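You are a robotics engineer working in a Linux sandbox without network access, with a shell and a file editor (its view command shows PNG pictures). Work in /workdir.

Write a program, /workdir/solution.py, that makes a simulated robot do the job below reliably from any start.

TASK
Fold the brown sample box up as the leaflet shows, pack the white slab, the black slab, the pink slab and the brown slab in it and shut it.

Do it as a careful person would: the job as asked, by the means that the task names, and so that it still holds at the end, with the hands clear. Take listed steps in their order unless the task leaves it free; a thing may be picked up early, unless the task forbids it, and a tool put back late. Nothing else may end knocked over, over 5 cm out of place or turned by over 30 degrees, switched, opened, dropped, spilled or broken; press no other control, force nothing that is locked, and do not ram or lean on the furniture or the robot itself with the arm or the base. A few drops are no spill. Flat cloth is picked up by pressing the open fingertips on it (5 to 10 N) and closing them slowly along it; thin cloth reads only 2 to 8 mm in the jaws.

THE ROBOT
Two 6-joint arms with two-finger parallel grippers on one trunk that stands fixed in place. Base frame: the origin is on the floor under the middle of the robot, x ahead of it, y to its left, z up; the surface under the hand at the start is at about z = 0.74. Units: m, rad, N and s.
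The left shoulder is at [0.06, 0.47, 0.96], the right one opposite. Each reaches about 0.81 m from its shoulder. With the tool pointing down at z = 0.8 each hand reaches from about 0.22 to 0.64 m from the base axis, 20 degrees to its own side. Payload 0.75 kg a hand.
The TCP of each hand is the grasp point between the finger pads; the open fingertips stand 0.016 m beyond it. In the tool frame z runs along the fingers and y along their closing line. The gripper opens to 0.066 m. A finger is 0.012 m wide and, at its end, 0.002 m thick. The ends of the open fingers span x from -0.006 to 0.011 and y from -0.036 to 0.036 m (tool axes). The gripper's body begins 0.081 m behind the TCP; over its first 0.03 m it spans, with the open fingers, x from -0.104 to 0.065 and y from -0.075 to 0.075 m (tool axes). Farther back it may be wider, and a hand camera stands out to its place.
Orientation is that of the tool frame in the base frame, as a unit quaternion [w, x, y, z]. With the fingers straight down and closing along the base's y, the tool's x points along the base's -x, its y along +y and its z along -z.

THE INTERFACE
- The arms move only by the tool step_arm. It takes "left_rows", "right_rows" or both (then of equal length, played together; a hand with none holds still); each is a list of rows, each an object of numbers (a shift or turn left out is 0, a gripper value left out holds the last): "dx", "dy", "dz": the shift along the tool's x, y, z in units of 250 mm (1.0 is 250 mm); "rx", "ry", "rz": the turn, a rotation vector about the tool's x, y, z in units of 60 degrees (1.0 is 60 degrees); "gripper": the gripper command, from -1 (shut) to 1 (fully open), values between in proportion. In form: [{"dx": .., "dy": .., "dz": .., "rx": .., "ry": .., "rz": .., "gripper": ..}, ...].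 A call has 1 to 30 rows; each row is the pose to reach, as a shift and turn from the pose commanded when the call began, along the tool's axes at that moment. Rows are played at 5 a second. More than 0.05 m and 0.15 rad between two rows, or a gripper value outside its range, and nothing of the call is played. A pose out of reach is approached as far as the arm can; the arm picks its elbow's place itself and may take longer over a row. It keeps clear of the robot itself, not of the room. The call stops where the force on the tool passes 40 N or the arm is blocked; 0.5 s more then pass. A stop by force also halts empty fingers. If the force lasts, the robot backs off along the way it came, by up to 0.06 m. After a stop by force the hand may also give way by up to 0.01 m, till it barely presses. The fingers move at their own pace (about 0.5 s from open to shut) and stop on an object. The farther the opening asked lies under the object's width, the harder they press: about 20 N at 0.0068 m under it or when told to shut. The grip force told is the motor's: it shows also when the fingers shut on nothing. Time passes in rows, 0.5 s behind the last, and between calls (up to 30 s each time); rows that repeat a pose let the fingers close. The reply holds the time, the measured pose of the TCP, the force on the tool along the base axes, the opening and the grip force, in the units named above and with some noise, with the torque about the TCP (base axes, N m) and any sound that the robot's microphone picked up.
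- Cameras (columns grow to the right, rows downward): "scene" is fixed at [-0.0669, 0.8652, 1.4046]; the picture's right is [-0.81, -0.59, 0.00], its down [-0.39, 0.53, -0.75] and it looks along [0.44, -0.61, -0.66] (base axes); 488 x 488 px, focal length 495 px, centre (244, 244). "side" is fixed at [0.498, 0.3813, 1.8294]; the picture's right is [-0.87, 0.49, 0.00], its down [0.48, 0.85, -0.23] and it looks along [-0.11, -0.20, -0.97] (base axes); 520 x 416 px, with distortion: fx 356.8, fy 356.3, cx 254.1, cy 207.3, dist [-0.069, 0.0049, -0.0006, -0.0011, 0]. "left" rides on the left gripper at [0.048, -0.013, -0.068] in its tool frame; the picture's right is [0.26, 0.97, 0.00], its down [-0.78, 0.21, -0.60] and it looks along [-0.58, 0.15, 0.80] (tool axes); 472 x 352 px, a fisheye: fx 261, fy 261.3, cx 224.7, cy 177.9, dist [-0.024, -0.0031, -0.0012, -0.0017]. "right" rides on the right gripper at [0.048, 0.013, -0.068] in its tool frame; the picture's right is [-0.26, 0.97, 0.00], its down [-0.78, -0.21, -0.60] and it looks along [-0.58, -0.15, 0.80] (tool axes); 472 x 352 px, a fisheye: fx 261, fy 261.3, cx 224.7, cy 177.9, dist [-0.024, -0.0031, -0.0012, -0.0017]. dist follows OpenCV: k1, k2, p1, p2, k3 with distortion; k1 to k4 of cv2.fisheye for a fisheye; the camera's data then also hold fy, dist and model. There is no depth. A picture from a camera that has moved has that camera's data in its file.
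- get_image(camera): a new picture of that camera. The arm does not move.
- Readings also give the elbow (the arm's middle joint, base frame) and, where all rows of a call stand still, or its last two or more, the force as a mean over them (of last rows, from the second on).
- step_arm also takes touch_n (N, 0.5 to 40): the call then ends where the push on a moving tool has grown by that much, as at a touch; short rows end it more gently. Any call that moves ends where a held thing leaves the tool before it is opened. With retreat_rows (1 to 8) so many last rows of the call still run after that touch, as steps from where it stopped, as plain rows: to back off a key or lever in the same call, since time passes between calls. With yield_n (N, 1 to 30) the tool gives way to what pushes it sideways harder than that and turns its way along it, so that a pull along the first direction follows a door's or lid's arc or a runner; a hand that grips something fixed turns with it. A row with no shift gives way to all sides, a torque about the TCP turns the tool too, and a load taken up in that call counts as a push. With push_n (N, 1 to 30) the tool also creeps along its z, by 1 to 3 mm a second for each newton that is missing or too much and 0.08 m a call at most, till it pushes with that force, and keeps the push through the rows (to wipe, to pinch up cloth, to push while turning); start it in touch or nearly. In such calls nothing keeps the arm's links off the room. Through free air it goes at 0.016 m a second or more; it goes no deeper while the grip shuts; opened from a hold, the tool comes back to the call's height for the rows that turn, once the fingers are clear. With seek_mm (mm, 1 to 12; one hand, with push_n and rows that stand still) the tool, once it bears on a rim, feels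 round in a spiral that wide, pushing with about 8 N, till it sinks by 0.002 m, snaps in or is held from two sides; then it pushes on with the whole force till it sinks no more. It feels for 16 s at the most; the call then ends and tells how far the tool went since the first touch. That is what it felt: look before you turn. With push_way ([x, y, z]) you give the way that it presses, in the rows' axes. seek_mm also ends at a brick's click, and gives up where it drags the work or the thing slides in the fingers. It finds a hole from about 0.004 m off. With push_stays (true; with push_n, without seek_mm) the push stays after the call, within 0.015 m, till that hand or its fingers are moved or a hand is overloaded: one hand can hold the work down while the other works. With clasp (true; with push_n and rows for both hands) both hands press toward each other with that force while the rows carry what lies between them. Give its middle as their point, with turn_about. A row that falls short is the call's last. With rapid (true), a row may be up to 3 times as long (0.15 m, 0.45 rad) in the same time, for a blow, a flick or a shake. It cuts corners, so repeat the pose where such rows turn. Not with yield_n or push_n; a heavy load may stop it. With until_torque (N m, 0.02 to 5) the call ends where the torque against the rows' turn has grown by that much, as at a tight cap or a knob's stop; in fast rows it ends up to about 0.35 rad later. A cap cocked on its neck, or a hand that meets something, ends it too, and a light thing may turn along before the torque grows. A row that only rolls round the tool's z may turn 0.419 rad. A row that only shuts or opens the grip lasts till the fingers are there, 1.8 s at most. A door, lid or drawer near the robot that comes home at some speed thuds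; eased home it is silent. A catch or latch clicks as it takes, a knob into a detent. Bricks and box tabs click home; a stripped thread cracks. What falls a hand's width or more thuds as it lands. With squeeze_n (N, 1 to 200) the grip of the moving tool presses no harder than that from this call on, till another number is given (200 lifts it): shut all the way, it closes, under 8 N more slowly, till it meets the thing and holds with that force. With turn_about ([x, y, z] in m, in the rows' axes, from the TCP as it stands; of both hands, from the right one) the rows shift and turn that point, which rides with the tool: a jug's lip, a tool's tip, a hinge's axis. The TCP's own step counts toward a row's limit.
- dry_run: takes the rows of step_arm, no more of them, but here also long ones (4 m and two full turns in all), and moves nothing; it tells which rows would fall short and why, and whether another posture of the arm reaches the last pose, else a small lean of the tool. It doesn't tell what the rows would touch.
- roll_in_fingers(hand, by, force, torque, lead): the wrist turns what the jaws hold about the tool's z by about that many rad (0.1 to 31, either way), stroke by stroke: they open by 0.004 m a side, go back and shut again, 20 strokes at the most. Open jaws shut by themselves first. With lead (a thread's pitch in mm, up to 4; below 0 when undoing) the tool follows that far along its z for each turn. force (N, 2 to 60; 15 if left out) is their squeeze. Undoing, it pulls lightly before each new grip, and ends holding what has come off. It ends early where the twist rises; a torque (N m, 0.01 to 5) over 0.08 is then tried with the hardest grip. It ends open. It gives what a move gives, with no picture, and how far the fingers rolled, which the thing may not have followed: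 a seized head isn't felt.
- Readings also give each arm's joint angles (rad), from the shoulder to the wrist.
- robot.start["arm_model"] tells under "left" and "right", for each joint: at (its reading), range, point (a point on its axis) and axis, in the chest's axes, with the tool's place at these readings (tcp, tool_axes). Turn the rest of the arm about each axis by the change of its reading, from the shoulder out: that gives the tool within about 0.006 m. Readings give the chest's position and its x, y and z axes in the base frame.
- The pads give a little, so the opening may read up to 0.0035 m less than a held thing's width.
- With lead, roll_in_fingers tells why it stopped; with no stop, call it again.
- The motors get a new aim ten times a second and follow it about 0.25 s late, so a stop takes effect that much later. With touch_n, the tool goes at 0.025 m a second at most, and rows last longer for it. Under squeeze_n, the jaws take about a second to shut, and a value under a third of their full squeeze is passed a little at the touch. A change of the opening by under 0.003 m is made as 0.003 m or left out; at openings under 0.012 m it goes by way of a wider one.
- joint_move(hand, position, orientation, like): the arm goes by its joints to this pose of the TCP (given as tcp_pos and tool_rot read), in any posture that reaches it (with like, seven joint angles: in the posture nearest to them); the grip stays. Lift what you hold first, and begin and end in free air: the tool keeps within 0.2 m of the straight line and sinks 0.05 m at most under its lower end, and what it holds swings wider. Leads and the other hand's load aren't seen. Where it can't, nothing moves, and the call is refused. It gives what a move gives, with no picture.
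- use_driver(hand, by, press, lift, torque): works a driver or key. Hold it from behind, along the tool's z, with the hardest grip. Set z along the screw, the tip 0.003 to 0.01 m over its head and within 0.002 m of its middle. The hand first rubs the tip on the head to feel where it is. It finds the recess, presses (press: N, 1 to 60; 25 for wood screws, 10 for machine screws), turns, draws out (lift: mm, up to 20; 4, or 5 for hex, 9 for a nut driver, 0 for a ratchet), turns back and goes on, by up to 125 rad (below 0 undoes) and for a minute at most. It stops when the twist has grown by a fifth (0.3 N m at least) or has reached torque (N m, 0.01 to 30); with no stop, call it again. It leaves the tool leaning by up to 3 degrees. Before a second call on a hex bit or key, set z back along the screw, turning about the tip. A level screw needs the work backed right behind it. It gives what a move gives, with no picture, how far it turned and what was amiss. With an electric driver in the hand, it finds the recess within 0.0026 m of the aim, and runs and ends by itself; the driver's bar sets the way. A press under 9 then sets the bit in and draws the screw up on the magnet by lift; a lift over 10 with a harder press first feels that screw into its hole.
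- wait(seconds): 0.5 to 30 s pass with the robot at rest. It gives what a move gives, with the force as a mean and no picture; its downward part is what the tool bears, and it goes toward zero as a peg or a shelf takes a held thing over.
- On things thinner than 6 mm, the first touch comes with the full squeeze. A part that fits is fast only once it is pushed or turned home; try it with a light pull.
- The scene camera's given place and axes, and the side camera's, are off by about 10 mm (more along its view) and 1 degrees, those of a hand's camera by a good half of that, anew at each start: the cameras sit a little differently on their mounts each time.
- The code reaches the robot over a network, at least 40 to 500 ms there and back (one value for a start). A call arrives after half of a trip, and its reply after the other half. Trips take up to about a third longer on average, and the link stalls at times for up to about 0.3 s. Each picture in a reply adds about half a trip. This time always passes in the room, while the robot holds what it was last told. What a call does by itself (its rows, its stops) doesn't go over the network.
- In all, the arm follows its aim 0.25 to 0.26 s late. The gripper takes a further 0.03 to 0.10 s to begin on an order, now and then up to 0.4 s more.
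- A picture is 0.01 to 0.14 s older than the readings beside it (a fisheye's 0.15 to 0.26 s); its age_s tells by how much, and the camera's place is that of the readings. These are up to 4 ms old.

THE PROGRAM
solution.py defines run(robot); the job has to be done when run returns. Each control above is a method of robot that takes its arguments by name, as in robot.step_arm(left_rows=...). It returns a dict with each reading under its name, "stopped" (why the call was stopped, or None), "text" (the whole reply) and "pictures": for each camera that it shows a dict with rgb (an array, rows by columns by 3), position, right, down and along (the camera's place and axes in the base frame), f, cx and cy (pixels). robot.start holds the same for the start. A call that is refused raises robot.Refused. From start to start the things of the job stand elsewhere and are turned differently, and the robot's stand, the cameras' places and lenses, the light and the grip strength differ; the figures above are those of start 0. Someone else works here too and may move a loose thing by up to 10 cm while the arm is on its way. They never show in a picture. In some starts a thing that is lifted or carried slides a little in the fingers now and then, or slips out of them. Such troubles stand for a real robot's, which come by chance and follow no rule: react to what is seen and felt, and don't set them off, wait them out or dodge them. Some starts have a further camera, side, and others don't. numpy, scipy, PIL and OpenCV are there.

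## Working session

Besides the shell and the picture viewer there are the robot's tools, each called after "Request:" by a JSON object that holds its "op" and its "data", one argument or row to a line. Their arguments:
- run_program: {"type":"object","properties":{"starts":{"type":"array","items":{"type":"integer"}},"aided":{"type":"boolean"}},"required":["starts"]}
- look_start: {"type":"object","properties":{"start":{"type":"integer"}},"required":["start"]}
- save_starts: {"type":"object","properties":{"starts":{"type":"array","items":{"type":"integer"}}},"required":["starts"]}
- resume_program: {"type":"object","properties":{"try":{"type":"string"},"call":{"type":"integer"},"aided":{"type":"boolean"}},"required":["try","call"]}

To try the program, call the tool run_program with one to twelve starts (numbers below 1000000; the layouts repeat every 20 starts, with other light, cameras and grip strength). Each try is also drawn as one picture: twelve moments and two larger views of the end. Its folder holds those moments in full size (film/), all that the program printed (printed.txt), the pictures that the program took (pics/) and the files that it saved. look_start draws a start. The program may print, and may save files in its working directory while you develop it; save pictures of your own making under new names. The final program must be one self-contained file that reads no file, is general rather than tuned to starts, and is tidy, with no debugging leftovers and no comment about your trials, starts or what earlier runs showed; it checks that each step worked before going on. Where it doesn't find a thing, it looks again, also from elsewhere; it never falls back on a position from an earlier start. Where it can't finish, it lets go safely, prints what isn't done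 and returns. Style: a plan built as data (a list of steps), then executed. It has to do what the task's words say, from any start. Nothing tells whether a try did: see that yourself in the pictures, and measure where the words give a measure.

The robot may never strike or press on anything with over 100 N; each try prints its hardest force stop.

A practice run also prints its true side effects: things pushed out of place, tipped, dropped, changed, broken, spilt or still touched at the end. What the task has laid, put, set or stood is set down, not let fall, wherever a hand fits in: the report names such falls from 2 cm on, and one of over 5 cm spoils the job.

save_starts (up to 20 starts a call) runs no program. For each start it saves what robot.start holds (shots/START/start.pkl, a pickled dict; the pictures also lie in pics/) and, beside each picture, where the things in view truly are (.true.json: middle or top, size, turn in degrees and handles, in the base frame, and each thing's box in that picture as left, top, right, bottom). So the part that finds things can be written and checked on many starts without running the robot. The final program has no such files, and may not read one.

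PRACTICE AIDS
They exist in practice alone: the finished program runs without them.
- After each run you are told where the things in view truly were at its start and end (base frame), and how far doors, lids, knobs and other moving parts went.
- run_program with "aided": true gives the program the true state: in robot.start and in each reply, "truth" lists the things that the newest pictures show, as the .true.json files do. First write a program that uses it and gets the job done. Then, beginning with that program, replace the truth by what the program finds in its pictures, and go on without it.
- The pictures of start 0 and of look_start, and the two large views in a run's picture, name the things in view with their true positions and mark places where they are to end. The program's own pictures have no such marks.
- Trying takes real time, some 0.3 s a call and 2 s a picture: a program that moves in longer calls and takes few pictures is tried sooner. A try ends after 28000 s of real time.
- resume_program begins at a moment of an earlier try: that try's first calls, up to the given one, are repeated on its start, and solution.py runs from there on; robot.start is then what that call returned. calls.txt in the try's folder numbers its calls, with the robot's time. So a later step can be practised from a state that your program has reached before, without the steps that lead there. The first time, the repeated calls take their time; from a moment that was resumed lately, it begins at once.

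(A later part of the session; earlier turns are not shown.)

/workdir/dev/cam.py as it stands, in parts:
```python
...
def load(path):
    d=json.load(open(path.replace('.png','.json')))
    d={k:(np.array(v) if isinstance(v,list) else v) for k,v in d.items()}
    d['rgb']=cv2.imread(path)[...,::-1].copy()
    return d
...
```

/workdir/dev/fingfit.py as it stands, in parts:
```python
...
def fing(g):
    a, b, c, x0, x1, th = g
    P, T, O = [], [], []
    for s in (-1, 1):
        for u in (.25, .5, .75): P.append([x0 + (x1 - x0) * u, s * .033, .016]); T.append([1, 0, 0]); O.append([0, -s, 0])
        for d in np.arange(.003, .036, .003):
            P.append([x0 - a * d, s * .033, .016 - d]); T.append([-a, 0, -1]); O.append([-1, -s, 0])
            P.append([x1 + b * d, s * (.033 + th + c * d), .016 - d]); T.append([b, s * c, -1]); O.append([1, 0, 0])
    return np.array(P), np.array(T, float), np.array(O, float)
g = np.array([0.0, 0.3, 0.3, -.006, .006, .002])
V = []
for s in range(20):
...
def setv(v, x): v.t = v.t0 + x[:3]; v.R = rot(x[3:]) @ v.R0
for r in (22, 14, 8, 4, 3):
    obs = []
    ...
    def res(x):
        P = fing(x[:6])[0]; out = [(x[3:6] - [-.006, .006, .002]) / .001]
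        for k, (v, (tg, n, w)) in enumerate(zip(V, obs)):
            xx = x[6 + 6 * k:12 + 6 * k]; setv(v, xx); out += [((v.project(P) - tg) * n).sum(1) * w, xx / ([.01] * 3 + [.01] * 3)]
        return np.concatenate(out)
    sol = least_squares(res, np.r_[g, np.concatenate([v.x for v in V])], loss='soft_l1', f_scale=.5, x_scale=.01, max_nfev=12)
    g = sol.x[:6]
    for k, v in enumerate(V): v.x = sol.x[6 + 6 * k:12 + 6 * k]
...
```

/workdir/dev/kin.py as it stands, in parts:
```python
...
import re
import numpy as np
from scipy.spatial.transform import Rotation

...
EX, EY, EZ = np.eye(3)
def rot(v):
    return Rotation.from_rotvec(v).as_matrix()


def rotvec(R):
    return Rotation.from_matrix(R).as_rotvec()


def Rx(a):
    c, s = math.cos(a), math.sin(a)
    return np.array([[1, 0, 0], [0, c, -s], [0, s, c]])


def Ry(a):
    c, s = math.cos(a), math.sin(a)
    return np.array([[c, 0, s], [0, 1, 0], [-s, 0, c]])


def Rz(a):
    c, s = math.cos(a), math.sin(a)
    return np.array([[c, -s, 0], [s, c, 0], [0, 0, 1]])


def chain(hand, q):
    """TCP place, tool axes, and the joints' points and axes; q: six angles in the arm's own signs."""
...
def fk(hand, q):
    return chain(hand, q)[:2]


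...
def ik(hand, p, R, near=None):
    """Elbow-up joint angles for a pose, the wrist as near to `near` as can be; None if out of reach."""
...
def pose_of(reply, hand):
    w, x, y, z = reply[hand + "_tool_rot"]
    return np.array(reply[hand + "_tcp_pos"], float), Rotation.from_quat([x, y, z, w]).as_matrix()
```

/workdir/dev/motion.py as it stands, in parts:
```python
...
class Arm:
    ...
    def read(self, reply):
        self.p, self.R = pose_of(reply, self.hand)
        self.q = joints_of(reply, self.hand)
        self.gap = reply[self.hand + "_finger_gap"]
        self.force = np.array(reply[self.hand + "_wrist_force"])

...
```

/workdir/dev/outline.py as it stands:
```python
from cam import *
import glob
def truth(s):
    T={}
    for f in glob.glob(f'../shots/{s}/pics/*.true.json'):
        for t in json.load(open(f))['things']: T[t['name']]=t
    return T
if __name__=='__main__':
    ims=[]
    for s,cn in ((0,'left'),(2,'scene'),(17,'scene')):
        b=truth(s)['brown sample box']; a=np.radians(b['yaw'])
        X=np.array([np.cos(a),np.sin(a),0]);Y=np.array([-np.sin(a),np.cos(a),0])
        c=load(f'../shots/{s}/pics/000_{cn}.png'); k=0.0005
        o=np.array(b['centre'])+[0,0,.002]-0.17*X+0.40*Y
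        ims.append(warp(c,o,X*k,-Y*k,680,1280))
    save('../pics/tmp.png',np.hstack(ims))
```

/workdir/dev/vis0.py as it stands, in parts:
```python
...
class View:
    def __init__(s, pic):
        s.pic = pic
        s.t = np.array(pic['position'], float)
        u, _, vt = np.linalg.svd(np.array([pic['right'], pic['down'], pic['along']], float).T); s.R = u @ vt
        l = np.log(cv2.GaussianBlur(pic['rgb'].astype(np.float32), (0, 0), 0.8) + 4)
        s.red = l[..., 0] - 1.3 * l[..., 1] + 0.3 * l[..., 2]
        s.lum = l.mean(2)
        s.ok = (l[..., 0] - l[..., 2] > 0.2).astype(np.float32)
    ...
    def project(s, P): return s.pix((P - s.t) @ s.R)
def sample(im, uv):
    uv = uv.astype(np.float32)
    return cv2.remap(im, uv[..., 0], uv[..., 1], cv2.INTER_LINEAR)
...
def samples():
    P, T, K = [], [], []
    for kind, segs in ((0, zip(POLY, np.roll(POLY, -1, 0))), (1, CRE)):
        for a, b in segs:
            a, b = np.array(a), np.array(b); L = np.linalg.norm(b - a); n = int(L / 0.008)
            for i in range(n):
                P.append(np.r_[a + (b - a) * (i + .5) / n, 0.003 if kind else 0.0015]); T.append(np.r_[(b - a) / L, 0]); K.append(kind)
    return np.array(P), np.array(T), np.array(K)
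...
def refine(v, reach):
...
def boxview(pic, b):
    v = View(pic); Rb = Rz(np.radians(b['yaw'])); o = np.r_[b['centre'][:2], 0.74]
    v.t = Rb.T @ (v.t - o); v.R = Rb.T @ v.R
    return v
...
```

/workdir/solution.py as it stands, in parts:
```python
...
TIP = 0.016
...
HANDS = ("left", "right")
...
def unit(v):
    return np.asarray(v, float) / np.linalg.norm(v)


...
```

Request:
{"op": "run_program", "data": {
  "starts": [4,11],
  "aided": true
}}

```text
start 4: the program ran to its end; ended at 94 s after 60 calls; force stops 0; side effects: none; picture: runs/007_start4/film.png
truly, at the start (base frame, m): brown sample box middle [0.288, 0.194, 0.741], turned -6.0 degrees; white slab middle [0.42, -0.112, 0.759], turned 173.0 degrees; brown sample box inside top [0.288, 0.196, 0.743], turned -6.0 degrees; black slab middle [0.331, -0.098, 0.759], turned 168.0 degrees; pink slab middle [0.404, -0.216, 0.759], turned 170.0 degrees; brown slab middle [0.315, -0.202, 0.759], turned 175.0 degrees; sample job board middle [0.368, -0.157, 0.744], turned 171.0 degrees; brown sample box front wall middle [0.276, 0.073, 0.741], turned to -0.0 degrees (shut 90.0, open 0.0); brown sample box right front ear middle [0.393, 0.061, 0.741], turned to -0.0 degrees (shut 90.0, open 0.0); brown sample box right side middle [0.405, 0.183, 0.741], turned to 0.0 degrees (shut 90.0, open 0.0); brown sample box wall top middle [0.273, 0.044, 0.741], turned to -0.0 degrees (shut 90.0, open 0.0); brown sample box inner wall middle [0.27, 0.016, 0.741], turned to 0.0 degrees (shut 90.0, open 0.0); brown sample box left front ear middle [0.16, 0.084, 0.741], turned to -0.0 degrees (shut 90.0, open 0.0); brown sample box left side middle [0.172, 0.206, 0.741], turned to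 -0.0 degrees (shut 90.0, open 0.0); brown sample box back wall middle [0.3, 0.316, 0.741], turned to -0.0 degrees (shut 90.0, open 0.0); brown sample box right back ear middle [0.417, 0.304, 0.741], turned to 0.0 degrees (shut 90.0, open 0.0)
truly, at the end (base frame, m): brown sample box middle [0.288, 0.194, 0.741], turned -6.0 degrees; white slab middle [0.42, -0.112, 0.759], turned 173.0 degrees; brown sample box inside top [0.288, 0.196, 0.743], turned -6.0 degrees; black slab middle [0.331, -0.098, 0.759], turned 168.0 degrees; pink slab middle [0.404, -0.216, 0.759], turned 170.0 degrees; brown slab middle [0.315, -0.202, 0.759], turned 175.0 degrees; brown sample box front wall middle [0.276, 0.073, 0.741], turned to -0.0 degrees (shut 90.0, open 0.0); brown sample box wall top middle [0.273, 0.044, 0.741], turned to -0.0 degrees (shut 90.0, open 0.0); brown sample box inner wall middle [0.27, 0.016, 0.741], turned to 0.0 degrees (shut 90.0, open 0.0); brown sample box right front ear middle [0.393, 0.061, 0.741], turned to -0.0 degrees (shut 90.0, open 0.0); brown sample box right side middle [0.405, 0.183, 0.741], turned to 0.0 degrees (shut 90.0, open 0.0); brown sample box left front ear middle [0.16, 0.084, 0.741], turned to -0.0 degrees (shut 90.0, open 0.0); brown sample box left side middle [0.172, 0.206, 0.741], turned to -0.0 degrees (shut 90.0, open 0.0); sample job board middle [0.368, -0.157, 0.744], turned 171.0 degrees; brown sample box back wall middle [0.3, 0.316, 0.741], turned to -0.0 degrees (shut 90.0, open 0.0); brown sample box right back ear middle [0.417, 0.304, 0.741], turned to 0.0 degrees (shut 90.0, open 0.0)
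truly, parts that move: brown sample box front wall turns from 90 (shut) to 0 (open) degrees: -0 at the start, -0 to -0 on the way, -0 at the end; brown sample box right front ear turns from 90 (shut) to 0 (open) degrees: -0 at the start, -0 to -0 on the way, -0 at the end; brown sample box right side turns from 90 (shut) to 0 (open) degrees: 0 at the start, 0 to 0 on the way, 0 at the end; brown sample box wall top turns from 90 (shut) to 0 (open) degrees: -0 at the start, -0 to -0 on the way, -0 at the end; brown sample box inner wall turns from 90 (shut) to 0 (open) degrees: 0 at the start, 0 to 0 on the way, 0 at the end; brown sample box left front ear turns from 90 (shut) to 0 (open) degrees: -0 at the start, -0 to -0 on the way, -0 at the end; brown sample box left side turns from 90 (shut) to 0 (open) degrees: -0 at the start, -0 to -0 on the way, -0 at the end; brown sample box back wall turns from 90 (shut) to 0 (open) degrees: -0 at the start, -0 to -0 on the way, -0 at the end

start 11: the program ran to its end; ended at 117 s after 60 calls; force stops 0; side effects: none; picture: runs/007_start11/film.png
truly, at the start (base frame, m): brown sample box middle [0.375, 0.269, 0.741], turned 1.0 degrees; white slab middle [0.456, -0.212, 0.759], turned 10.0 degrees; brown sample box inside top [0.375, 0.271, 0.743], turned 1.0 degrees; black slab middle [0.545, -0.199, 0.759], turned 5.0 degrees; pink slab middle [0.441, -0.108, 0.759], turned 7.0 degrees; brown slab middle [0.53, -0.095, 0.759], turned 12.0 degrees; sample job board middle [0.493, -0.154, 0.744], turned 8.0 degrees; brown sample box inner wall middle [0.379, 0.09, 0.741], turned to 0.0 degrees (shut 90.0, open 0.0); brown sample box front wall middle [0.378, 0.147, 0.741], turned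 to -0.0 degrees (shut 90.0, open 0.0); brown sample box left side middle [0.257, 0.266, 0.741], turned to 0.0 degrees (shut 90.0, open 0.0); brown sample box wall top middle [0.378, 0.118, 0.741], turned to -0.0 degrees (shut 90.0, open 0.0); brown sample box left front ear middle [0.261, 0.144, 0.741], turned to -0.0 degrees (shut 90.0, open 0.0); brown sample box right side middle [0.492, 0.272, 0.741], turned to 0.0 degrees (shut 90.0, open 0.0); brown sample box right front ear middle [0.495, 0.15, 0.741], turned to -0.0 degrees (shut 90.0, open 0.0); brown sample box back wall middle [0.371, 0.391, 0.741], turned to -0.0 degrees (shut 90.0, open 0.0); brown sample box left back ear middle [0.255, 0.388, 0.741], turned to 0.0 degrees (shut 90.0, open 0.0)
truly, at the end (base frame, m): brown sample box middle [0.375, 0.269, 0.741], turned 1.0 degrees; white slab middle [0.456, -0.212, 0.759], turned 10.0 degrees; brown sample box inside top [0.375, 0.271, 0.743], turned 1.0 degrees; black slab middle [0.545, -0.199, 0.759], turned 5.0 degrees; pink slab middle [0.441, -0.108, 0.759], turned 7.0 degrees; brown slab middle [0.53, -0.095, 0.759], turned 12.0 degrees; brown sample box left front ear middle [0.261, 0.144, 0.741], turned to -0.0 degrees (shut 90.0, open 0.0); brown sample box front wall middle [0.378, 0.147, 0.741], turned to -0.0 degrees (shut 90.0, open 0.0); brown sample box wall top middle [0.378, 0.118, 0.741], turned to -0.0 degrees (shut 90.0, open 0.0); brown sample box inner wall middle [0.379, 0.09, 0.741], turned to 0.0 degrees (shut 90.0, open 0.0); brown sample box left side middle [0.257, 0.266, 0.741], turned to 0.0 degrees (shut 90.0, open 0.0); brown sample box right front ear middle [0.495, 0.15, 0.741], turned to -0.0 degrees (shut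 90.0, open 0.0); brown sample box right side middle [0.492, 0.272, 0.741], turned to 0.0 degrees (shut 90.0, open 0.0); brown sample box left back ear middle [0.255, 0.388, 0.741], turned to 0.0 degrees (shut 90.0, open 0.0); brown sample box back wall middle [0.371, 0.391, 0.741], turned to -0.0 degrees (shut 90.0, open 0.0); sample job board middle [0.493, -0.154, 0.744], turned 8.0 degrees
truly, parts that move: brown sample box inner wall turns from 90 (shut) to 0 (open) degrees: 0 at the start, 0 to 0 on the way, 0 at the end; brown sample box front wall turns from 90 (shut) to 0 (open) degrees: -0 at the start, -0 to -0 on the way, -0 at the end; brown sample box left side turns from 90 (shut) to 0 (open) degrees: 0 at the start, 0 to 0 on the way, 0 at the end; brown sample box wall top turns from 90 (shut) to 0 (open) degrees: -0 at the start, -0 to -0 on the way, -0 at the end; brown sample box left front ear turns from 90 (shut) to 0 (open) degrees: -0 at the start, -0 to -0 on the way, -0 at the end; brown sample box right side turns from 90 (shut) to 0 (open) degrees: 0 at the start, 0 to 0 on the way, 0 at the end; brown sample box right front ear turns from 90 (shut) to 0 (open) degrees: -0 at the start, -0 to -0 on the way, -0 at the end; brown sample box back wall turns from 90 (shut) to 0 (open) degrees: -0 at the start, -0 to -0 on the way, -0 at the end
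```

```bash
cd /workdir/dev && python3 - <<'EOF'
s=open('fingfit.py').read()
s=s.replace("a, b, c, x0, x1, th = g","a, b, c, x0, x1, th, e, y0 = g")
s=s.replace("P.append([x0 - a * d, s * .033, .016 - d])","P.append([x0 - a * d, s * (y0 + e * d), .016 - d])").replace("u, s * .033, .016]","u, s * y0, .016]").replace("(.033 + th + c * d)","(y0 + th + c * d)")
s=s.replace("-.006, .006, .002])\nV","-.006, .006, .001, 0, .033])\nV").replace("np.array([0.0, 0.3, 0.3,","np.array([0.15, 0.25, 0.28,")
s=s.replace("fing(x[:6])[0]; out = [(x[3:6] - [-.006, .006, .002]) / .001]","fing(x[:8])[0]; out = [(x[3:6] - [-.006, .006, .002]) / .002, (x[7:8] - .033) / .0002, x[8:].reshape(-1, 6).mean(0) / ([.0005] * 3 + [.0005] * 3)]")
s=s.replace("x[6 + 6 * k:12 + 6 * k]","x[8 + 6 * k:14 + 6 * k]").replace("g = sol.x[:6]","g = sol.x[:8]").replace("(22, 14, 8, 4, 3)","(22, 14, 8, 4, 3, 3, 2)")
open('fingfit.py','w').write(s)
EOF
python3 fingfit.py
```

```text
22 [ 0.15    0.25    0.28   -0.0046  0.0073  0.0022  0.      0.0339] 1.31 6.53
14 [ 1.500e-01  2.501e-01  2.801e-01 -3.200e-03  7.000e-03  2.500e-03
  2.000e-04  3.350e-02] 0.63 3.29
8 [ 0.1506  0.2501  0.2802 -0.0032  0.0073  0.0023  0.0007  0.0336] 0.34 1.33
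4 [ 0.2378  0.2452  0.2958 -0.0022  0.008   0.0012  0.0392  0.0331] 0.14 0.41
3 [ 0.306   0.2361  0.3245 -0.0021  0.0076  0.0026  0.07    0.033 ] 0.1 0.31
3 [ 0.3076  0.2354  0.326  -0.0021  0.0076  0.0027  0.0725  0.033 ] 0.09 0.31
2 [ 0.3338  0.2145  0.3897 -0.0021  0.0076  0.0025  0.0847  0.033 ] 0.07 0.28
[-0.1  0.9 -0.  -0.  -0.  -0.1] [3.6 4.1 6.5 4.1 4.  4.4]
```

```bash
cd /workdir/dev
cat > armerr.py <<'EOF'
import vis0
from vis0 import *
import pickle,sys
from scipy.optimize import least_squares
from scipy.ndimage import gaussian_filter1d as gf
H=[(0,-.2025),(.034,-.2025),(.035,-.2055),(.065,-.2055),(.066,-.2025),(.085,-.2025),(.0865,-.155),(.095,-.152),(.130,-.152),(.140,-.135),(.140,-.0935),(.1418,-.093),(.1418,.093),(.140,.0935),(.140,.135),(.130,.152),(.099,.152),(.106,.162),(.120,.178),(.130,.2),(.130,.3075),(.087,.3245),(.082,.3295),(.070,.373),(0,.373)]
vis0.POLY=np.array(H+[(-x,y) for x,y in H[::-1]][1:-1])
vis0.P0,vis0.T0,vis0.K0=vis0.samples()
def fing():
    a,b,c,x0,x1,th,e=0.31,0.235,0.325,-.0021,.0076,.0026,.07
    P,T,O=[],[],[]
    for s in (-1,1):
        for u in (.25,.5,.75): P.append([x0+(x1-x0)*u,s*.033,.016]);T.append([1,0,0]);O.append([0,-s,0])
        for d in np.arange(.003,.036,.003):
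            P.append([x0-a*d,s*(.033+e*d),.016-d]);T.append([-a,s*e,-1]);O.append([-1,-s,0])
            P.append([x1+b*d,s*(.033+th+c*d),.016-d]);T.append([b,s*c,-1]);O.append([1,0,0])
    return np.array(P),np.array(T,float),np.array(O,float)
def mount(pic,reply,h='left'):
    v=View(pic);p,R=pose_of(reply,h);t0=R.T@(v.t-p);R0=R.T@v.R;v.t,v.R=t0,R0
    P,T,O=fing();im=cv2.GaussianBlur(pic['rgb'][...,0].astype(np.float32),(0,0),.7)
    uv=v.project(P);t=v.project(P+T*.001)-uv;n=np.c_[t[:,1],-t[:,0]];n/=np.linalg.norm(n,axis=1)[:,None];n*=np.sign((n*(v.project(P+O*.001)-uv)).sum(1))[:,None]
    g=np.arange(-.016,.0161,.0015);G=np.array(np.meshgrid(g,g,g*1.3)).reshape(3,-1).T
    uv=v.project(P[None]-G[:,None]);sc=np.clip(sample(im,uv+3*n)-sample(im,uv-3*n),-20,40).sum(1)
    x=np.r_[G[sc.argmax()],0,0,0]
    def setv(x): v.t=t0+x[:3];v.R=rot(x[3:])@R0
    for r in (5,3,2):
        setv(x);uv=v.project(P);d=np.arange(-r-4,r+4.1,.25)
        resp=gf(sample(im,uv[:,None]+d[None,:,None]*n[:,None]),3,axis=1,order=1)[:,16:-16]
        tg=uv+d[16:-16][resp.argmax(1)][:,None]*n;w=np.clip(resp.max(1)/3-.3,0,1)
        def res(x): setv(x);return np.r_[((v.project(P)-tg)*n).sum(1)*w,x[3:]/.005]
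        x=least_squares(res,x,loss='soft_l1',f_scale=.5,x_scale=.01).x
    setv(x);return v.t.copy(),v.R.copy(),x,t0,R0
if __name__=='__main__':
  np.set_printoptions(linewidth=200,suppress=True,precision=1)
  for run in ('007_start4','007_start11'):
    tr,log=pickle.load(open(f'../runs/{run}/log.pkl','rb'));b=tr[0]
    ms=[mount(l['pic'],l['reply']) for l in log[:10]]
    X=np.array([m[2] for m in ms]);print('mount',np.median(X,0)*1000,X.std(0)*1000)
    x=np.median(X,0);tm=np.mean([m[3] for m in ms],0)+x[:3];Rm=rot(x[3:])@ms[0][4]
    D=[]
    for l in log:
        v=boxview(l['pic'],b);t0,R0=v.t.copy(),v.R.copy();v.t=v.t+(R0@ms[0][4].T)@x[:3]
        best=None;t1=v.t.copy()
        for k in range(7):
            v.t=t1.copy();v.R=rot(np.r_[np.zeros((1,3)),np.eye(3),-np.eye(3)][k]*.05)@R0
            w,e=refine(v,(20,14,9,6,4,3,2,2));g=(w*(abs(e)<1)).sum()
            if best is None or g>best[0]:best=(g,v.t.copy(),v.R.copy())
        g,t,R=best
        Rb=Rz(np.radians(b['yaw']));o=np.r_[b['centre'][:2],.74]
        Rt=Rb@R@Rm.T;pt=o+Rb@t-Rt@tm
        p,Rr=pose_of(l['reply'],'left')
        D.append(dict(g=g,p=pt,R=Rt,q=ik('left',p,Rr,l['aim_q']),side=l['side'],dp=pt-p,dr=rotvec(Rt@Rr.T),Rr=Rr,pr=p))
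    pickle.dump(D,open(run+'.pkl','wb'))
    for d in D[:14]: print(int(d['g']),d['dp']*1000,np.degrees(d['dr']),'dq',(ik('left',d['p'],d['R'],d['q'])-d['q'])*1000)
EOF
python3 armerr.py
```

```text
mount [-1.  -3.3 -3.1  6.4 -3.6 -0.9] [0.4 0.6 0.3 2.8 1.3 3.1]
84 [ 1.2 -5.3  3. ] [ 2.  -3.5 -7.2] dq [-43.1   4.  -12.4  78.9   0.3  32.9]
67 [ 0.7  1.1 -1.1] [ 1.9 -1.8 -6.3] dq [-30.9  -6.4   8.5  56.9 -20.2  44.6]
69 [ 1.8 -1.7  0.8] [ 2.9 -1.8 -6.5] dq [-25.7   1.2  -0.4  57.7  -8.2  52.3]
27 [-1.4  5.9 -5.7] [ 0.6 -4.4 -6.9] dq [-26.7 -14.5  28.2  79.1 -40.3  63.4]
42 [-3.6 -2.2 -5.2] [ 1.7 -2.9 -7.3] dq [-45.9   0.9   1.3  69.5 -22.4  46.7]
58 [ 2.7 -1.7 -1.5] [ 2.  -1.8 -7.5] dq [-42.1   5.8  -0.6  64.9 -17.4  45.4]
74 [ 2.3 -0.3  0.1] [ 0.8 -2.  -6.6] dq [-30.6  -8.6  18.5  69.4 -25.1  31.5]
81 [-3.7 -4.2 -2.8] [ 5.4 -2.5 -6.9] dq [-73.7   0.5   0.6 162.8 -29.3 -59.8]
36 [ 0.7 -3.5 -3.8] [ 2.8 -2.  -4.8] dq [-41.6  20.6 -35.6  75.6  14.4  -9.8]
28 [-5.8 -0.3 18.8] [ 3.1 -0.2 -7.3] dq [ -0.6 -32.7 -43.5 -90.1  92.4 218.3]
53 [-1.  -2.1 -4.1] [ 2.4 -4.  -6.4] dq [-37.8   4.1   4.5  72.2 -33.   41.3]
44 [ 4.3 -4.7  1.3] [ 0.9 -1.5 -7.9] dq [-39.2  -7.7   7.4  59.1 -25.9  51.8]
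58 [ 6.  -0.8 -0.8] [ 1.5 -1.6 -6.6] dq [-29.4   5.1   1.4  57.3 -23.2  47.1]
71 [ 5.  -3.7  1.2] [ 0.4 -1.3 -7.5] dq [-27.5  -3.3   3.5  62.  -17.7  61.5]
mount [-6.4 -1.5  8.8  0.9 -7.5  4.6] [0.7 1.  0.5 1.1 2.3 4. ]
113 [ 0.4  2.7 -4.7] [ 2.2  1.1 -1.6] dq [ -4.9  28.6 -16.4  40.2  21.6  -7. ]
97 [ 2.   1.  -0.4] [ 1.9  1.4 -1.6] dq [-17.6  21.6 -27.8  38.7  31.1 -13.3]
87 [ 1.5 -1.  -3.7] [ 1.3  1.2 -1.7] dq [-12.8  25.4 -18.5  30.4  16.   -3.9]
32 [ 0.8  2.1 -3.5] [ 2.4  0.7 -2. ] dq [-10.1  28.6 -41.8  40.9  45.2  -9.5]
48 [-1.7  1.   0.2] [ 2.4  1.8 -2.1] dq [-19.   18.6 -33.3  46.5  47.4 -22.8]
75 [ 0.4  2.1 -0.3] [ 2.1  1.5 -1.3] dq [-15.4  18.8 -21.2  39.7  33.  -17. ]
97 [3.9 3.9 0.5] [ 3.1 -0.1 -1.5] dq [-11.3  20.2 -19.4  49.   35.7 -13.2]
76 [ 3.8 -5.5 -1.1] [-0.1  2.4 -2.3] dq [-19.1  35.8 -47.   63.2  45.4 -54.6]
32 [  4.6 -18.8   6.9] [ 6.4  4.7 -0.2] dq [ -58.9   95.1 -182.1   49.   183.1 -128.9]
64 [ 2.9  3.  -2.9] [ 2.8 -0.4 -1.4] dq [ -0.9  16.6 -19.6  36.   38.5   6.1]
70 [ 0.5  0.9 -3.6] [ 1.9  1.7 -2. ] dq [ -8.3  29.4 -35.1  44.3  43.1 -14.7]
55 [3.1 4.1 1.2] [ 2.3  1.4 -1.8] dq [ -9.3  19.6 -25.5  40.2  38.3   1.2]
109 [3.9 2.6 0.1] [ 1.9  0.9 -1.3] dq [ -9.8  23.4 -22.7  33.3  23.6  -4.8]
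31 [-13.9  -3.6   1.1] [ 2.9 -1.3  1.9] dq [ -60.3  -32.3   39.6  165.3  -55.1 -213.9]
```

```bash
cd /workdir/dev && cat > armfit.py <<'EOF'
from kin import *
import pickle
from scipy.optimize import least_squares
np.set_printoptions(linewidth=200,suppress=True,precision=1)
for run in ('007_start4','007_start11'):
    D=[d for d in pickle.load(open(run+'.pkl','rb')) if d['g']>50]
    for name,use in (('rot+shift',[6,7,8,24,25,26]),('offs',[0,1,2,3,4,5]),('offs+shift',list(range(9))),('offs+shift+tool',list(range(9))+[21,22,23]),('offs+shift+play',list(range(15))),('offs+shift+grav',list(range(9))+[16,17,18,19]),('offs+shift+rot',list(range(9))+[24,25,26])):
        def res(y,raw=False):
            x=np.zeros(27);x[use]=y;out=[]
            for d in D:
                q=d['q'];pp,RR,pts,ax=chain('left',q);com=pp-RR[:,2]*.12;g=np.cross(ax,com-pts)[:,2]*5
                p,R=fk('left',q+x[:6]+x[9:15]*d['side']+x[15:21]*g);p=p+x[6:9]+R@x[21:24];R=rot(x[24:27])@R
                out.append(np.r_[(p-d['p'])/.001,rotvec(R@d['R'].T)/.007])
            return np.array(out) if raw else np.r_[np.ravel(out),y/.05]
        s=least_squares(res,np.zeros(len(use)),loss='soft_l1')
        r=res(s.x,True);print(run,len(D),name,'mm',np.median(abs(r[:,:3]),0)*1.48,'deg',np.median(abs(r[:,3:]),0)*1.48*.4,s.x*1000)
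EOF
python3 armfit.py
```

```text
007_start4 14 rot+shift mm [4.  3.3 2.1] deg [1.  0.8 0.7] [   1.4   -2.2   -0.1   36.1  -36.3 -118.3]
007_start4 14 offs mm [1.2 3.  1.5] deg [0.5 0.4 0.6] [-32.7   1.9   1.6  64.6 -17.9  49.3]
007_start4 14 offs+shift mm [1.2 3.  1.2] deg [0.7 0.2 0.7] [-28.5   4.4   9.4  67.8 -27.8  51.   -0.   -2.5   2.6]
007_start4 14 offs+shift+tool mm [1.  2.2 1.1] deg [0.6 0.2 0.7] [-26.7   4.    9.5  66.9 -27.8  53.3  -0.2  -3.3   3.8   0.7   0.4   1.3]
007_start4 14 offs+shift+play mm [0.9 1.9 1.3] deg [0.5 0.3 0.2] [-22.1   6.6  -0.2  66.8 -19.3  58.   -3.1  -2.5   0.7  -3.3  -3.2  -3.5  -4.3  -1.2  -6.4]
007_start4 14 offs+shift+grav mm [1.2 2.5 0.9] deg [0.6 0.2 0.7] [-26.6   9.2 -14.6  66.8 -28.9  53.5  -0.7  -2.5   3.    1.4 -19.1 -29.8  24.3]
007_start4 14 offs+shift+rot mm [1.4 2.7 0.9] deg [0.5 0.2 0.6] [-33.3   6.3   9.2  73.8 -26.1  63.8   0.6  -2.3   3.1  -7.    0.1  22.3]
007_start11 22 rot+shift mm [3.  2.3 3.5] deg [0.6 1.2 0.2] [  3.1   2.5  -0.3  38.6  11.5 -26.4]
007_start11 22 offs mm [1.5 2.8 1.1] deg [0.3 0.3 0.2] [ -7.7  21.2 -24.7  37.9  34.9  -4.4]
007_start11 22 offs+shift mm [1.4 0.8 0.7] deg [0.3 0.4 0.2] [-18.7   4.6   0.9  36.6  26.8 -15.2   7.9   0.8   0.4]
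007_start11 22 offs+shift+tool mm [0.9 0.7 0.8] deg [0.3 0.3 0.2] [-18.8   4.6   0.3  36.3  26.9 -15.    7.4   0.3   1.5   0.    1.    1.4]
007_start11 22 offs+shift+play mm [1.4 0.7 0.7] deg [0.4 0.4 0.1] [-19.2   4.7   2.   36.5  25.2 -15.7   8.2   0.9   0.6   0.4   0.2   0.7   1.2   1.8   0.1]
007_start11 22 offs+shift+grav mm [1.5 0.9 0.8] deg [0.3 0.3 0.2] [-19.    2.3   7.8  36.9  27.5 -15.9   7.9   0.8   0.1  -1.1   6.4  14.8   3.3]
007_start11 22 offs+shift+rot mm [1.3 0.8 0.9] deg [0.3 0.3 0.1] [-17.8   7.9   0.3  31.3  26.7 -15.5   8.2   1.1   1.4   4.3  -6.   -4.7]
```

```bash
cd /workdir/dev
cat > vision.py <<'EOF'


# ---------------------------------------------------------------- the blank

TABLE, CARD = 0.740, 0.003


def both(half):
    return half + [(-x, y) for x, y in half[::-1]]


def build_panels():
    """name: (parent, a point of its crease, the way out from the crease, outline), all in the flat blank."""
    panels = {
        "base": (None, (0, 0), (0, 1), both([(.0915, -.0965), (.0915, .0965)])),
        "front": ("base", (0, -.0965), (0, -1), both([(.0915, -.148), (.0915, -.0965)])),
        "rim": ("front", (0, -.148), (0, -1), both([(.088, -.155), (.088, -.148)])),
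        "inner": ("rim", (0, -.155), (0, -1), both([(.085, -.2035), (.0865, -.155)])),
        "back": ("base", (0, .0965), (0, 1), both([(.088, .0965), (.088, .147)])),
        "lid": ("back", (0, .147), (0, 1), both([(.0868, .147), (.0868, .3295)])),
        "flap": ("lid", (0, .3295), (0, 1), both([(.082, .3295), (.070, .373)])),
    }
    for mark, s in (("+", 1), ("-", -1)):
        def mine(outline, t=1):
            return [(s * x, t * y) for x, y in outline][::s * t]
        panels["side" + mark] = ("base", (s * .0915, 0), (s, 0),
                                 mine([(.0915, -.0933), (.1418, -.0933), (.1418, .0933), (.0915, .0933)]))
        for name, t in (("front ear", -1), ("back ear", 1)):
            panels[name + mark] = ("side" + mark, (s * .117, t * .0933), (0, t),
                                   mine([(.095, .0933), (.140, .0933), (.140, .135), (.130, .152), (.095, .152)], t))
        panels["wing" + mark] = ("lid", (s * .0868, .24), (s, 0),
                                 mine([(.0868, .153), (.106, .162), (.120, .178), (.130, .200), (.130, .3075),
                                       (.0868, .3245)]))
    return panels


PANELS = build_panels()
NAMES = list(PANELS)
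CREASES = NAMES[1:]


def flat(xy):
    return np.array([xy[0], xy[1], 0.0])


def fold(place, angles):
    """For each panel (R, t) that takes a point of the flat blank's middle plane to where it is now."""
    frames = {"base": (Rz(place[2]), np.array([place[0], place[1], TABLE + CARD / 2]))}
    for name in CREASES:
        parent, point, out, _ = PANELS[name]
        turn = Rx(angles[name] * out[1]) if out[1] else Ry(-angles[name] * out[0])
        R, t = frames[parent]
        frames[name] = (R @ turn, t + R @ (flat(point) - turn @ flat(point)))
    return frames


def edge_marks(spacing=0.007):
    """Points along all cuts and creases: place, direction, panel, and whether it is on a crease."""
    def on_crease(name, a, b):
        _, point, out, _ = PANELS[name]
        return all(abs(np.dot(np.subtract(c, point), out)) < 1e-4 for c in (a, b))

    marks = []
    for index, (name, (parent, _, _, outline)) in enumerate(PANELS.items()):
        for a, b in zip(outline, outline[1:] + outline[:1]):
            if any(PANELS[child][0] == name and on_crease(child, a, b) for child in CREASES):
                continue
            count = int(math.dist(a, b) / spacing)
            for i in range(count):
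                marks.append((flat(a) + (flat(b) - flat(a)) * (i + 0.5) / count, unit(flat(b) - flat(a)), index,
                              parent is not None and on_crease(name, a, b)))
    return [np.array(column) for column in zip(*marks)]


MARK, MARK_ALONG, MARK_PANEL, MARK_CREASE = edge_marks()


def carry(frames, points, directions=False):
    R, t = (np.array(part)[MARK_PANEL] for part in zip(*(frames[name] for name in NAMES)))
    return np.einsum("nij,nj->ni", R, points) + (0 if directions else t)


def first_hit(frames, eye, points):
    """How far along the way from the eye to each point (1 at the point) a panel comes first."""
    nearest = np.full(len(points), np.inf)
    for name, (R, t) in frames.items():
        start, way = (eye - t) @ R, (points - eye) @ R
        share = -start[2] / np.where(np.abs(way[:, 2]) < 1e-9, 1e-9, way[:, 2])
        spot = start[:2] + way[:, :2] * share[:, None]
        corners = np.array(PANELS[name][3])
        side, off = np.roll(corners, -1, 0) - corners, spot[:, None] - corners
        inside = np.all(side[:, 0] * off[..., 1] - side[:, 1] * off[..., 0] >= 0, axis=1) & (share > 0)
        nearest = np.where(inside, np.minimum(nearest, share), nearest)
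    return nearest


# ---------------------------------------------------------------- pictures

def sample(image, uv):
    flat_uv = uv.reshape(len(uv), -1, 2).astype(np.float32)
    return cv2.remap(image, flat_uv[..., 0], flat_uv[..., 1], cv2.INTER_LINEAR).reshape(uv.shape[:-1])


def normals(along, outward):
    n = np.stack([along[:, 1], -along[:, 0]], 1) / (np.linalg.norm(along, axis=1)[:, None] + 1e-9)
    return n * np.where(np.sum(n * outward, 1) < 0, -1, 1)[:, None]


class View:
    """A picture with its lens, the joint readings of its arm, and the features that tell card from wood."""

    def __init__(self, name, picture, joints=None):
        self.name, self.lens, self.joints = name, picture, joints
        u, _, vt = np.linalg.svd(np.array([picture["right"], picture["down"], picture["along"]], float).T)
        self.told = (np.array(picture["position"], float), u @ vt)
        self.wobble = np.zeros(6)
        self.rgb = cv2.GaussianBlur(picture["rgb"].astype(np.float32), (0, 0), 0.7)
        self.log = np.log(self.rgb + 4)
        self.red = self.log @ np.float32([1, -1.3, 0.3])
        self.light = self.log.mean(2)
        warmth = cv2.GaussianBlur(self.log[..., 0] - self.log[..., 2], (0, 0), 1)
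        self.warm = (warmth > 0.45 * np.percentile(warmth, 75)).astype(np.float32)

    def pixels(self, q):
        """Where points given in the camera's own axes show."""
        lens, (x, y, z) = self.lens, np.moveaxis(q, -1, 0)
        if lens.get("model") == "fisheye":
            r = np.hypot(x, y) + 1e-12
            angle = np.arctan2(r, z)
            gain = angle * np.polyval(np.r_[1, lens["dist"][:4]][::-1], np.minimum(angle, 1.3) ** 2) / r
            u, v = x * gain, y * gain
        else:
            u, v = x / np.maximum(z, 0.01), y / np.maximum(z, 0.01)
            if lens.get("dist") is not None:
                k1, k2, p1, p2, k3 = lens["dist"]
                r2 = np.minimum(u * u + v * v, 2)
                gain = 1 + r2 * (k1 + r2 * (k2 + r2 * k3))
                u, v = (u * gain + 2 * p1 * u * v + p2 * (r2 + 2 * u * u),
                        v * gain + p1 * (r2 + 2 * v * v) + 2 * p2 * u * v)
        return np.stack([lens["f"] * u + lens["cx"], lens.get("fy", lens["f"]) * v + lens["cy"]], -1)

    def project(self, camera, points):
        return self.pixels((points - camera[0]) @ camera[1])


def finger_outline():
    """Points, directions and outward ways of the open fingers' outline, in the tool's axes."""
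    rows = []
    for s in (-1, 1):
        rows += [([x, s * .033, TIP], [1, 0, 0], [0, -s, 0]) for x in (.0003, .0027, .0052)]
        for d in np.arange(.003, .036, .003):
            rows.append(([-.0021 - .31 * d, s * (.033 + .07 * d), TIP - d], [-.31, s * .07, -1], [-1, -s, 0]))
            rows.append(([.0076 + .235 * d, s * (.0356 + .325 * d), TIP - d], [.235, s * .325, -1], [1, 0, 0]))
    return [np.array(column, float) for column in zip(*rows)]


def find_mount(view, told):
    """The hand camera's place in the tool's axes, from the open fingers in its picture, and how well it fits."""
    points, along, outward = finger_outline()
    image, (place, axes) = view.rgb[..., 0].copy(), told
    uv = view.project(told, points)
    n = normals(view.project(told, points + along * .001) - uv, view.project(told, points + outward * .001) - uv)
    steps = np.arange(-.0165, .0166, .0015)
    shifts = np.array(np.meshgrid(steps, steps, steps * 1.3)).reshape(3, -1).T
    uv = view.project(told, points[None] - shifts[:, None])
    place = place + shifts[np.clip(sample(image, uv + 3 * n) - sample(image, uv - 3 * n), -20, 40).sum(1).argmax()]
    for reach in (5, 3, 2):
        uv, d = view.project((place, axes), points), np.arange(-reach - 4, reach + 4.1, .25)
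        rise = gaussian_filter1d(sample(image, uv[:, None] + d[:, None] * n[:, None]), 3, axis=1, order=1)[:, 16:-16]
        found, weight = uv + d[16:-16][rise.argmax(1)][:, None] * n, np.clip(rise.max(1) / 2 - .3, 0, 1)
        fit = least_squares(lambda t: np.sum((view.project((t, axes), points) - found) * n, 1) * weight, place,
                            loss="soft_l1", f_scale=0.5, x_scale=0.01)
        place = fit.x
    return place, float(np.mean(weight * (np.abs(fit.fun) < 1)))


ARM_SPREAD = np.array([.035, .015, .015, .045, .035, .04, .008, .008, .005])
LENS_SPREAD = np.array([.015] * 3 + [.015] * 3)
WOBBLE = {True: np.array([.0012] * 3 + [.006] * 3), False: np.array([.0005] * 3 + [.0005] * 3)}


class World:
    """What is known: the errors of arms and fixed cameras, the box's place, and the angle of each crease."""

    def __init__(self):
        self.x = {"box": np.zeros(3), "left": np.zeros(9), "right": np.zeros(9), "scene": np.zeros(6),
                  "side": np.zeros(6), **{name: np.zeros(1) for name in CREASES}}
        self.mount = {}

    def frames(self, x=None):
        x = x or self.x
        return fold(x["box"], {name: float(x[name][0]) for name in CREASES})

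    def camera(self, view, x=None, wobble=None):
        error = (x or self.x)[view.name]
        if view.name in HANDS:
            p, R = fk(view.name, view.joints + error[:6])
            t, R = p + error[6:] + R @ self.mount[view.name][0], R @ self.mount[view.name][1]
        else:
            t, R = view.told[0] + error[:3], rot(error[3:]) @ view.told[1]
        wobble = view.wobble if wobble is None else wobble
        return t + wobble[:3], rot(wobble[3:]) @ R

    def edges(self, view, x=None):
        """The model's edges as the view should show them: points in the blank, pixels, and their kind."""
        frames, camera = self.frames(x), self.camera(view, x)
        middle, along = carry(frames, MARK), carry(frames, MARK_ALONG, True)
        face = carry(frames, np.tile(EZ, (len(MARK), 1)), True)
        out, sight = np.cross(along, face), middle - camera[0]
        far = np.linalg.norm(sight, axis=1)
        across = np.cross(along, sight)
        across *= (np.sign(np.sum(across * out, 1)) / np.linalg.norm(across, axis=1))[:, None]
        lift = np.where(MARK_CREASE, -np.sign(np.sum(face * sight, 1)), np.sign(np.sum(face * across, 1)))
        points = middle + face * (lift * CARD / 2)[:, None]
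        seen = first_hit(frames, camera[0], middle) * far > far - 0.005
        beyond, before = (first_hit(frames, camera[0], points + s * across * 0.005) for s in (1, -1))
        free = np.isinf(beyond) != np.isinf(before)
        across = np.where((free & np.isinf(before))[:, None], -across, across)
        bent = np.array([0] + [abs((x or self.x)[name][0]) for name in CREASES])[MARK_PANEL] > 0.35
        kind = np.where(free, OUTLINE, np.where(MARK_CREASE & ~bent, CREASE, STEP))
        slit = ~free & ~MARK_CREASE & (np.abs(np.minimum(beyond, 9) - np.minimum(before, 8)) * far < 0.012)
        uv = view.project(camera, points)
        run = view.project(camera, points + along * .003) - view.project(camera, points - along * .003)
        n = normals(run, view.project(camera, points + across * .002) - uv)
        inside = np.all((uv > 3) & (uv < np.array(view.red.shape[::-1]) - 4), axis=1)
        return SimpleNamespace(use=seen & ~slit & inside, local=MARK + EZ * (lift * CARD / 2)[:, None], points=points,
                               across=across, uv=uv, run=run, n=n, kind=kind)

    @staticmethod
    def responses(view, edges, reach):
        """How much each place across each edge looks like that edge."""
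        d = np.arange(-reach - 4, reach + 4.1, 0.5)
        line = edges.uv[:, None] + d[:, None] * edges.n[:, None]
        run = edges.run * np.maximum(1, 4 / (np.linalg.norm(edges.run, axis=1) + 1e-6))[:, None]

        def profile(image):
            return sum(sample(image, line + a * run[:, None]) for a in (-.6, -.3, 0, .3, .6)) / 5

        light, kind = profile(view.light), edges.kind[:, None]
        outline = -gaussian_filter1d(profile(view.red), 3, axis=1, order=1) / 0.0035
        crease = gaussian_filter1d(light, 3, axis=1, order=2) / 0.003
        step = np.abs(gaussian_filter1d(light, 2.5, axis=1, order=1)) / 0.015
        answer = np.where(kind == OUTLINE, outline, np.where(kind == CREASE, crease, step))
        clear = minimum_filter1d(profile(view.warm), 15, axis=1) > 0.95
        return d[8:-8], (answer * clear * edges.use[:, None])[:, 8:-8], clear[:, 8:-8]

    def match(self, view, reach):
        edges = self.edges(view)
        d, answer, clear = self.responses(view, edges, reach)
        best = np.argmax(np.minimum(answer, 1.5 + 0.1 * answer) * np.exp(-0.5 * (d / reach) ** 2), 1)
        edges.weight = np.clip(answer[np.arange(len(best)), best] - 0.3, 0, 1) * (
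            (edges.kind == OUTLINE) | (reach <= 6))
        edges.found, edges.clear = edges.uv + d[best][:, None] * edges.n, clear[:, len(d) // 2] & edges.use
        return edges

    def misses(self, view, edges, x=None, wobble=None):
        uv = view.project(self.camera(view, x, wobble), carry(self.frames(x), edges.local))
        return np.sum((uv - edges.found) * edges.n, 1)

    def fit(self, views, priors, reaches=(12, 8, 5, 3, 2)):
        """Fits the named unknowns (name: (mean, spread)) to the edges; returns the share of edges that agree."""
        slots = [(name, i) for name in priors for i in range(len(self.x[name]))]
        mean = np.concatenate([np.broadcast_to(m, len(self.x[name])) for name, (m, _) in priors.items()])
        firm = np.concatenate([np.broadcast_to(s, len(self.x[name])) for name, (_, s) in priors.items()]) ** -2.0
        for reach in reaches:
            matches = [self.match(view, reach) for view in views]
            for _ in range(2):
                size = len(slots) + 6 * len(views)
                H, g = np.zeros((size, size)), np.zeros(size)
                for k, (view, edges) in enumerate(zip(views, matches)):
                    miss = self.misses(view, edges)
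                    J = np.zeros((len(miss), size))
                    for j, (name, i) in enumerate(slots):
                        if name == view.name or name == "box" or name in CREASES:
                            x = dict(self.x, **{name: self.x[name] + 1e-5 * np.eye(len(self.x[name]))[i]})
                            J[:, j] = (self.misses(view, edges, x) - miss) / 1e-5
                    for i in range(6):
                        J[:, len(slots) + 6 * k + i] = (self.misses(
                            view, edges, wobble=view.wobble + 1e-5 * np.eye(6)[i]) - miss) / 1e-5
                    weight = edges.weight / (1 + (miss / max(1, reach / 3)) ** 2) / max(1, reach / 4)
                    H += J.T @ (J * weight[:, None])
                    g += J.T @ (weight * miss)
                hold = np.concatenate([firm] + [WOBBLE[view.name in HANDS] ** -2.0 for view in views])
                off = np.concatenate([np.concatenate([self.x[name] for name in priors]) - mean]
                                     + [view.wobble for view in views])
                move = -np.linalg.solve(H + np.diag(hold), g + hold * off)
                for j, (name, i) in enumerate(slots):
                    self.x[name] = self.x[name] + move[j] * np.eye(len(self.x[name]))[i]
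                for k, view in enumerate(views):
                    view.wobble = view.wobble + move[len(slots) + 6 * k:][:6]
        good = sum(np.sum((e.weight > 0.2) & (np.abs(self.misses(v, e)) < 1.5)) for v, e in zip(views, matches))
        return good / max(30, sum(np.sum(e.clear) for e in matches))

    def sweep(self, views, places, width=0.008):
        """How well the box's outline, as it is folded now, fits each of the places (x, y, turn)."""
        total, here = np.zeros(len(places)), self.x["box"]
        for view in views:
            edges, camera = self.edges(view), self.camera(view)
            pick = np.flatnonzero((edges.kind == OUTLINE) & (edges.use | (view.name not in HANDS)))[::2]
            if not len(pick):
                continue
            blur = width * view.lens["f"] / np.linalg.norm(camera[0] - [here[0], here[1], TABLE]) / 2
            warm = cv2.GaussianBlur(view.warm, (0, 0), blur)
            red = cv2.GaussianBlur(view.red * view.warm, (0, 0), blur) / (warm + 1e-3)
            pairs = np.concatenate([edges.points[pick] + s * width * edges.across[pick] for s in (-1, 1)])
            pairs = pairs - flat(here)
            for turn in np.unique(places[:, 2]):
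                rows = np.flatnonzero(places[:, 2] == turn)
                uv = view.project(camera, (pairs @ Rz(turn - here[2]).T)[None] + (places[rows] * [1, 1, 0])[:, None])
                (a, b), (wa, wb) = np.split(sample(red, uv), 2, 1), np.split(sample(warm, uv) > 0.7, 2, 1)
                total[rows] += np.sum(np.clip((a - b) / 0.03, -1, 1) * wa * wb - 0.1 * ~wa, 1)
        return total

    def search(self, views, middle, span, turn_span, step=0.008, turn_step=0.05):
        shifts = np.arange(-span, span + 1e-6, step)
        places = middle + np.array(np.meshgrid(shifts, shifts, np.arange(-turn_span, turn_span + 1e-6, turn_step))
                                   ).reshape(3, -1).T
        self.x["box"] = np.array(middle, float)
        scores = self.sweep(views, places, step)
        self.x["box"] = places[scores.argmax()]
        return scores.max()


OUTLINE, CREASE, STEP = range(3)
EOF
python3 - <<'EOF'
s=open('kin.py').read()
s=s.replace("import numpy as np\n","from types import SimpleNamespace\n\nimport cv2\nimport numpy as np\nfrom scipy.ndimage import gaussian_filter1d, minimum_filter1d\nfrom scipy.optimize import least_squares\n")
open('kin.py','w').write(s)
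EOF
cat > all.py <<'EOF'
import os
_d=os.path.dirname(os.path.abspath(__file__))
exec(compile(''.join(open(f'{_d}/{n}.py').read() for n in open(_d+'/parts.txt').read().split()),'lib','exec'))
EOF
echo "kin motion vision explib" > parts.txt
cat > b.sh <<'EOF'
cd /workdir/dev; cat $(for n in $(cat parts.txt); do echo $n.py; done) $@ > ../solution.py; python3 -m py_compile ../solution.py
EOF
cat > t_start.py <<'EOF'
from all import *
import pickle,time
from outline import truth
np.set_printoptions(linewidth=200,suppress=True,precision=1)
for s in range(20):
    st=pickle.load(open(f'../shots/{s}/start.pkl','rb')); b=truth(s)['brown sample box']; tb=np.r_[b['centre'][:2],np.radians(b['yaw'])]
    out=[]
    for cn in ('scene','side'):
        t=time.time(); w=World(); v=View(cn,st['pictures'][cn])
        sc=w.search([v],np.array([.39,.24,.1]),.2,.8,.01,.06); e0=(w.x['box']-tb)*[1000,1000,57]
        q=w.fit([v],{'box':(w.x['box'],[.05,.05,.1]),cn:(0,LENS_SPREAD)},(6,4,3,2))
        out.append('%s %.0f %s q%.2f %.1fs'%(cn,sc,(w.x['box']-tb)*[1000,1000,57],q,time.time()-t))
    print(s,*out)
EOF
python3 t_start.py
```

```text
0 scene 103 [9.1 4.4 0.1] q0.95 0.5s side 105 [-7.1  7.2  0. ] q0.93 0.6s
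1 scene 108 [-8.2  6.8 -0.8] q0.94 0.5s side 75 [14.5 -8.  -1.1] q0.86 0.6s
2 scene 99 [-20.8   1.9  -0.9] q0.94 0.4s side 99 [-0.9  5.2  0.2] q0.93 0.5s
3 scene 104 [15.3 -5.6 -1.4] q0.92 0.4s side 79 [ -6.4 -10.6   0.1] q0.90 0.5s
4 scene 75 [ 3.1 -3.7  0.3] q0.91 0.5s side 33 [-6.  -4.   0.3] q0.89 0.6s
5 scene 87 [-3.   9.3 -0.4] q0.93 0.5s side 97 [ 0.9  0.8 -0.4] q0.90 0.5s
6 scene 61 [-7.4  4.5  0.6] q0.90 0.5s side 65 [20.4 -3.4  0. ] q0.93 0.6s
7 scene 78 [12.3 12.6 -0.9] q0.94 0.5s side 34 [-1.   4.9 -0.3] q0.87 0.6s
8 scene 75 [-14.8 -15.4   1.6] q0.92 0.5s side 51 [ 3.3 -4.6 -0.1] q0.82 0.6s
9 scene 83 [ 2.5 -5.   0.7] q0.95 0.5s side 72 [-0.4  2.9  0.6] q0.95 0.6s
10 scene 99 [-12.    9.2  -0. ] q0.91 0.4s side 92 [-6.1  3.9  0.3] q0.90 0.6s
11 scene 107 [2.2 0.8 0. ] q0.95 0.4s side 74 [11.  10.   0.8] q0.90 0.6s
12 scene 96 [ 7.3 -1.4 -1. ] q0.94 0.5s side 70 [ 4.4 -5.1 -0.7] q0.90 0.6s
13 scene 104 [18.2 -3.3  0.3] q0.94 0.5s side 73 [ 5.5 -3.3 -0.9] q0.90 0.6s
14 scene 84 [-6.9 -8.3  0.6] q0.96 0.4s side 83 [-9.5 11.4  0.2] q0.92 0.6s
15 scene 70 [-11.5 -13.7  -0.4] q0.95 0.5s side 58 [ 4.2 -5.5  0.3] q0.93 0.6s
16 scene 84 [ 3.8 -4.8  0.4] q0.93 0.5s side 68 [ 5.5 -4.2 -0.4] q0.93 0.6s
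17 scene 95 [-1.6  4.4  1.2] q0.93 0.5s side 90 [  0.8 -16.5  -0.2] q0.92 0.6s
18 scene 72 [3.6 7.  0.7] q0.96 0.5s side 57 [ 4.1 -2.8  0.6] q0.88 0.5s
19 scene 101 [ 8.  11.4  0.5] q0.95 0.5s side 61 [-7.  -7.2  0.1] q0.89 0.5s
```

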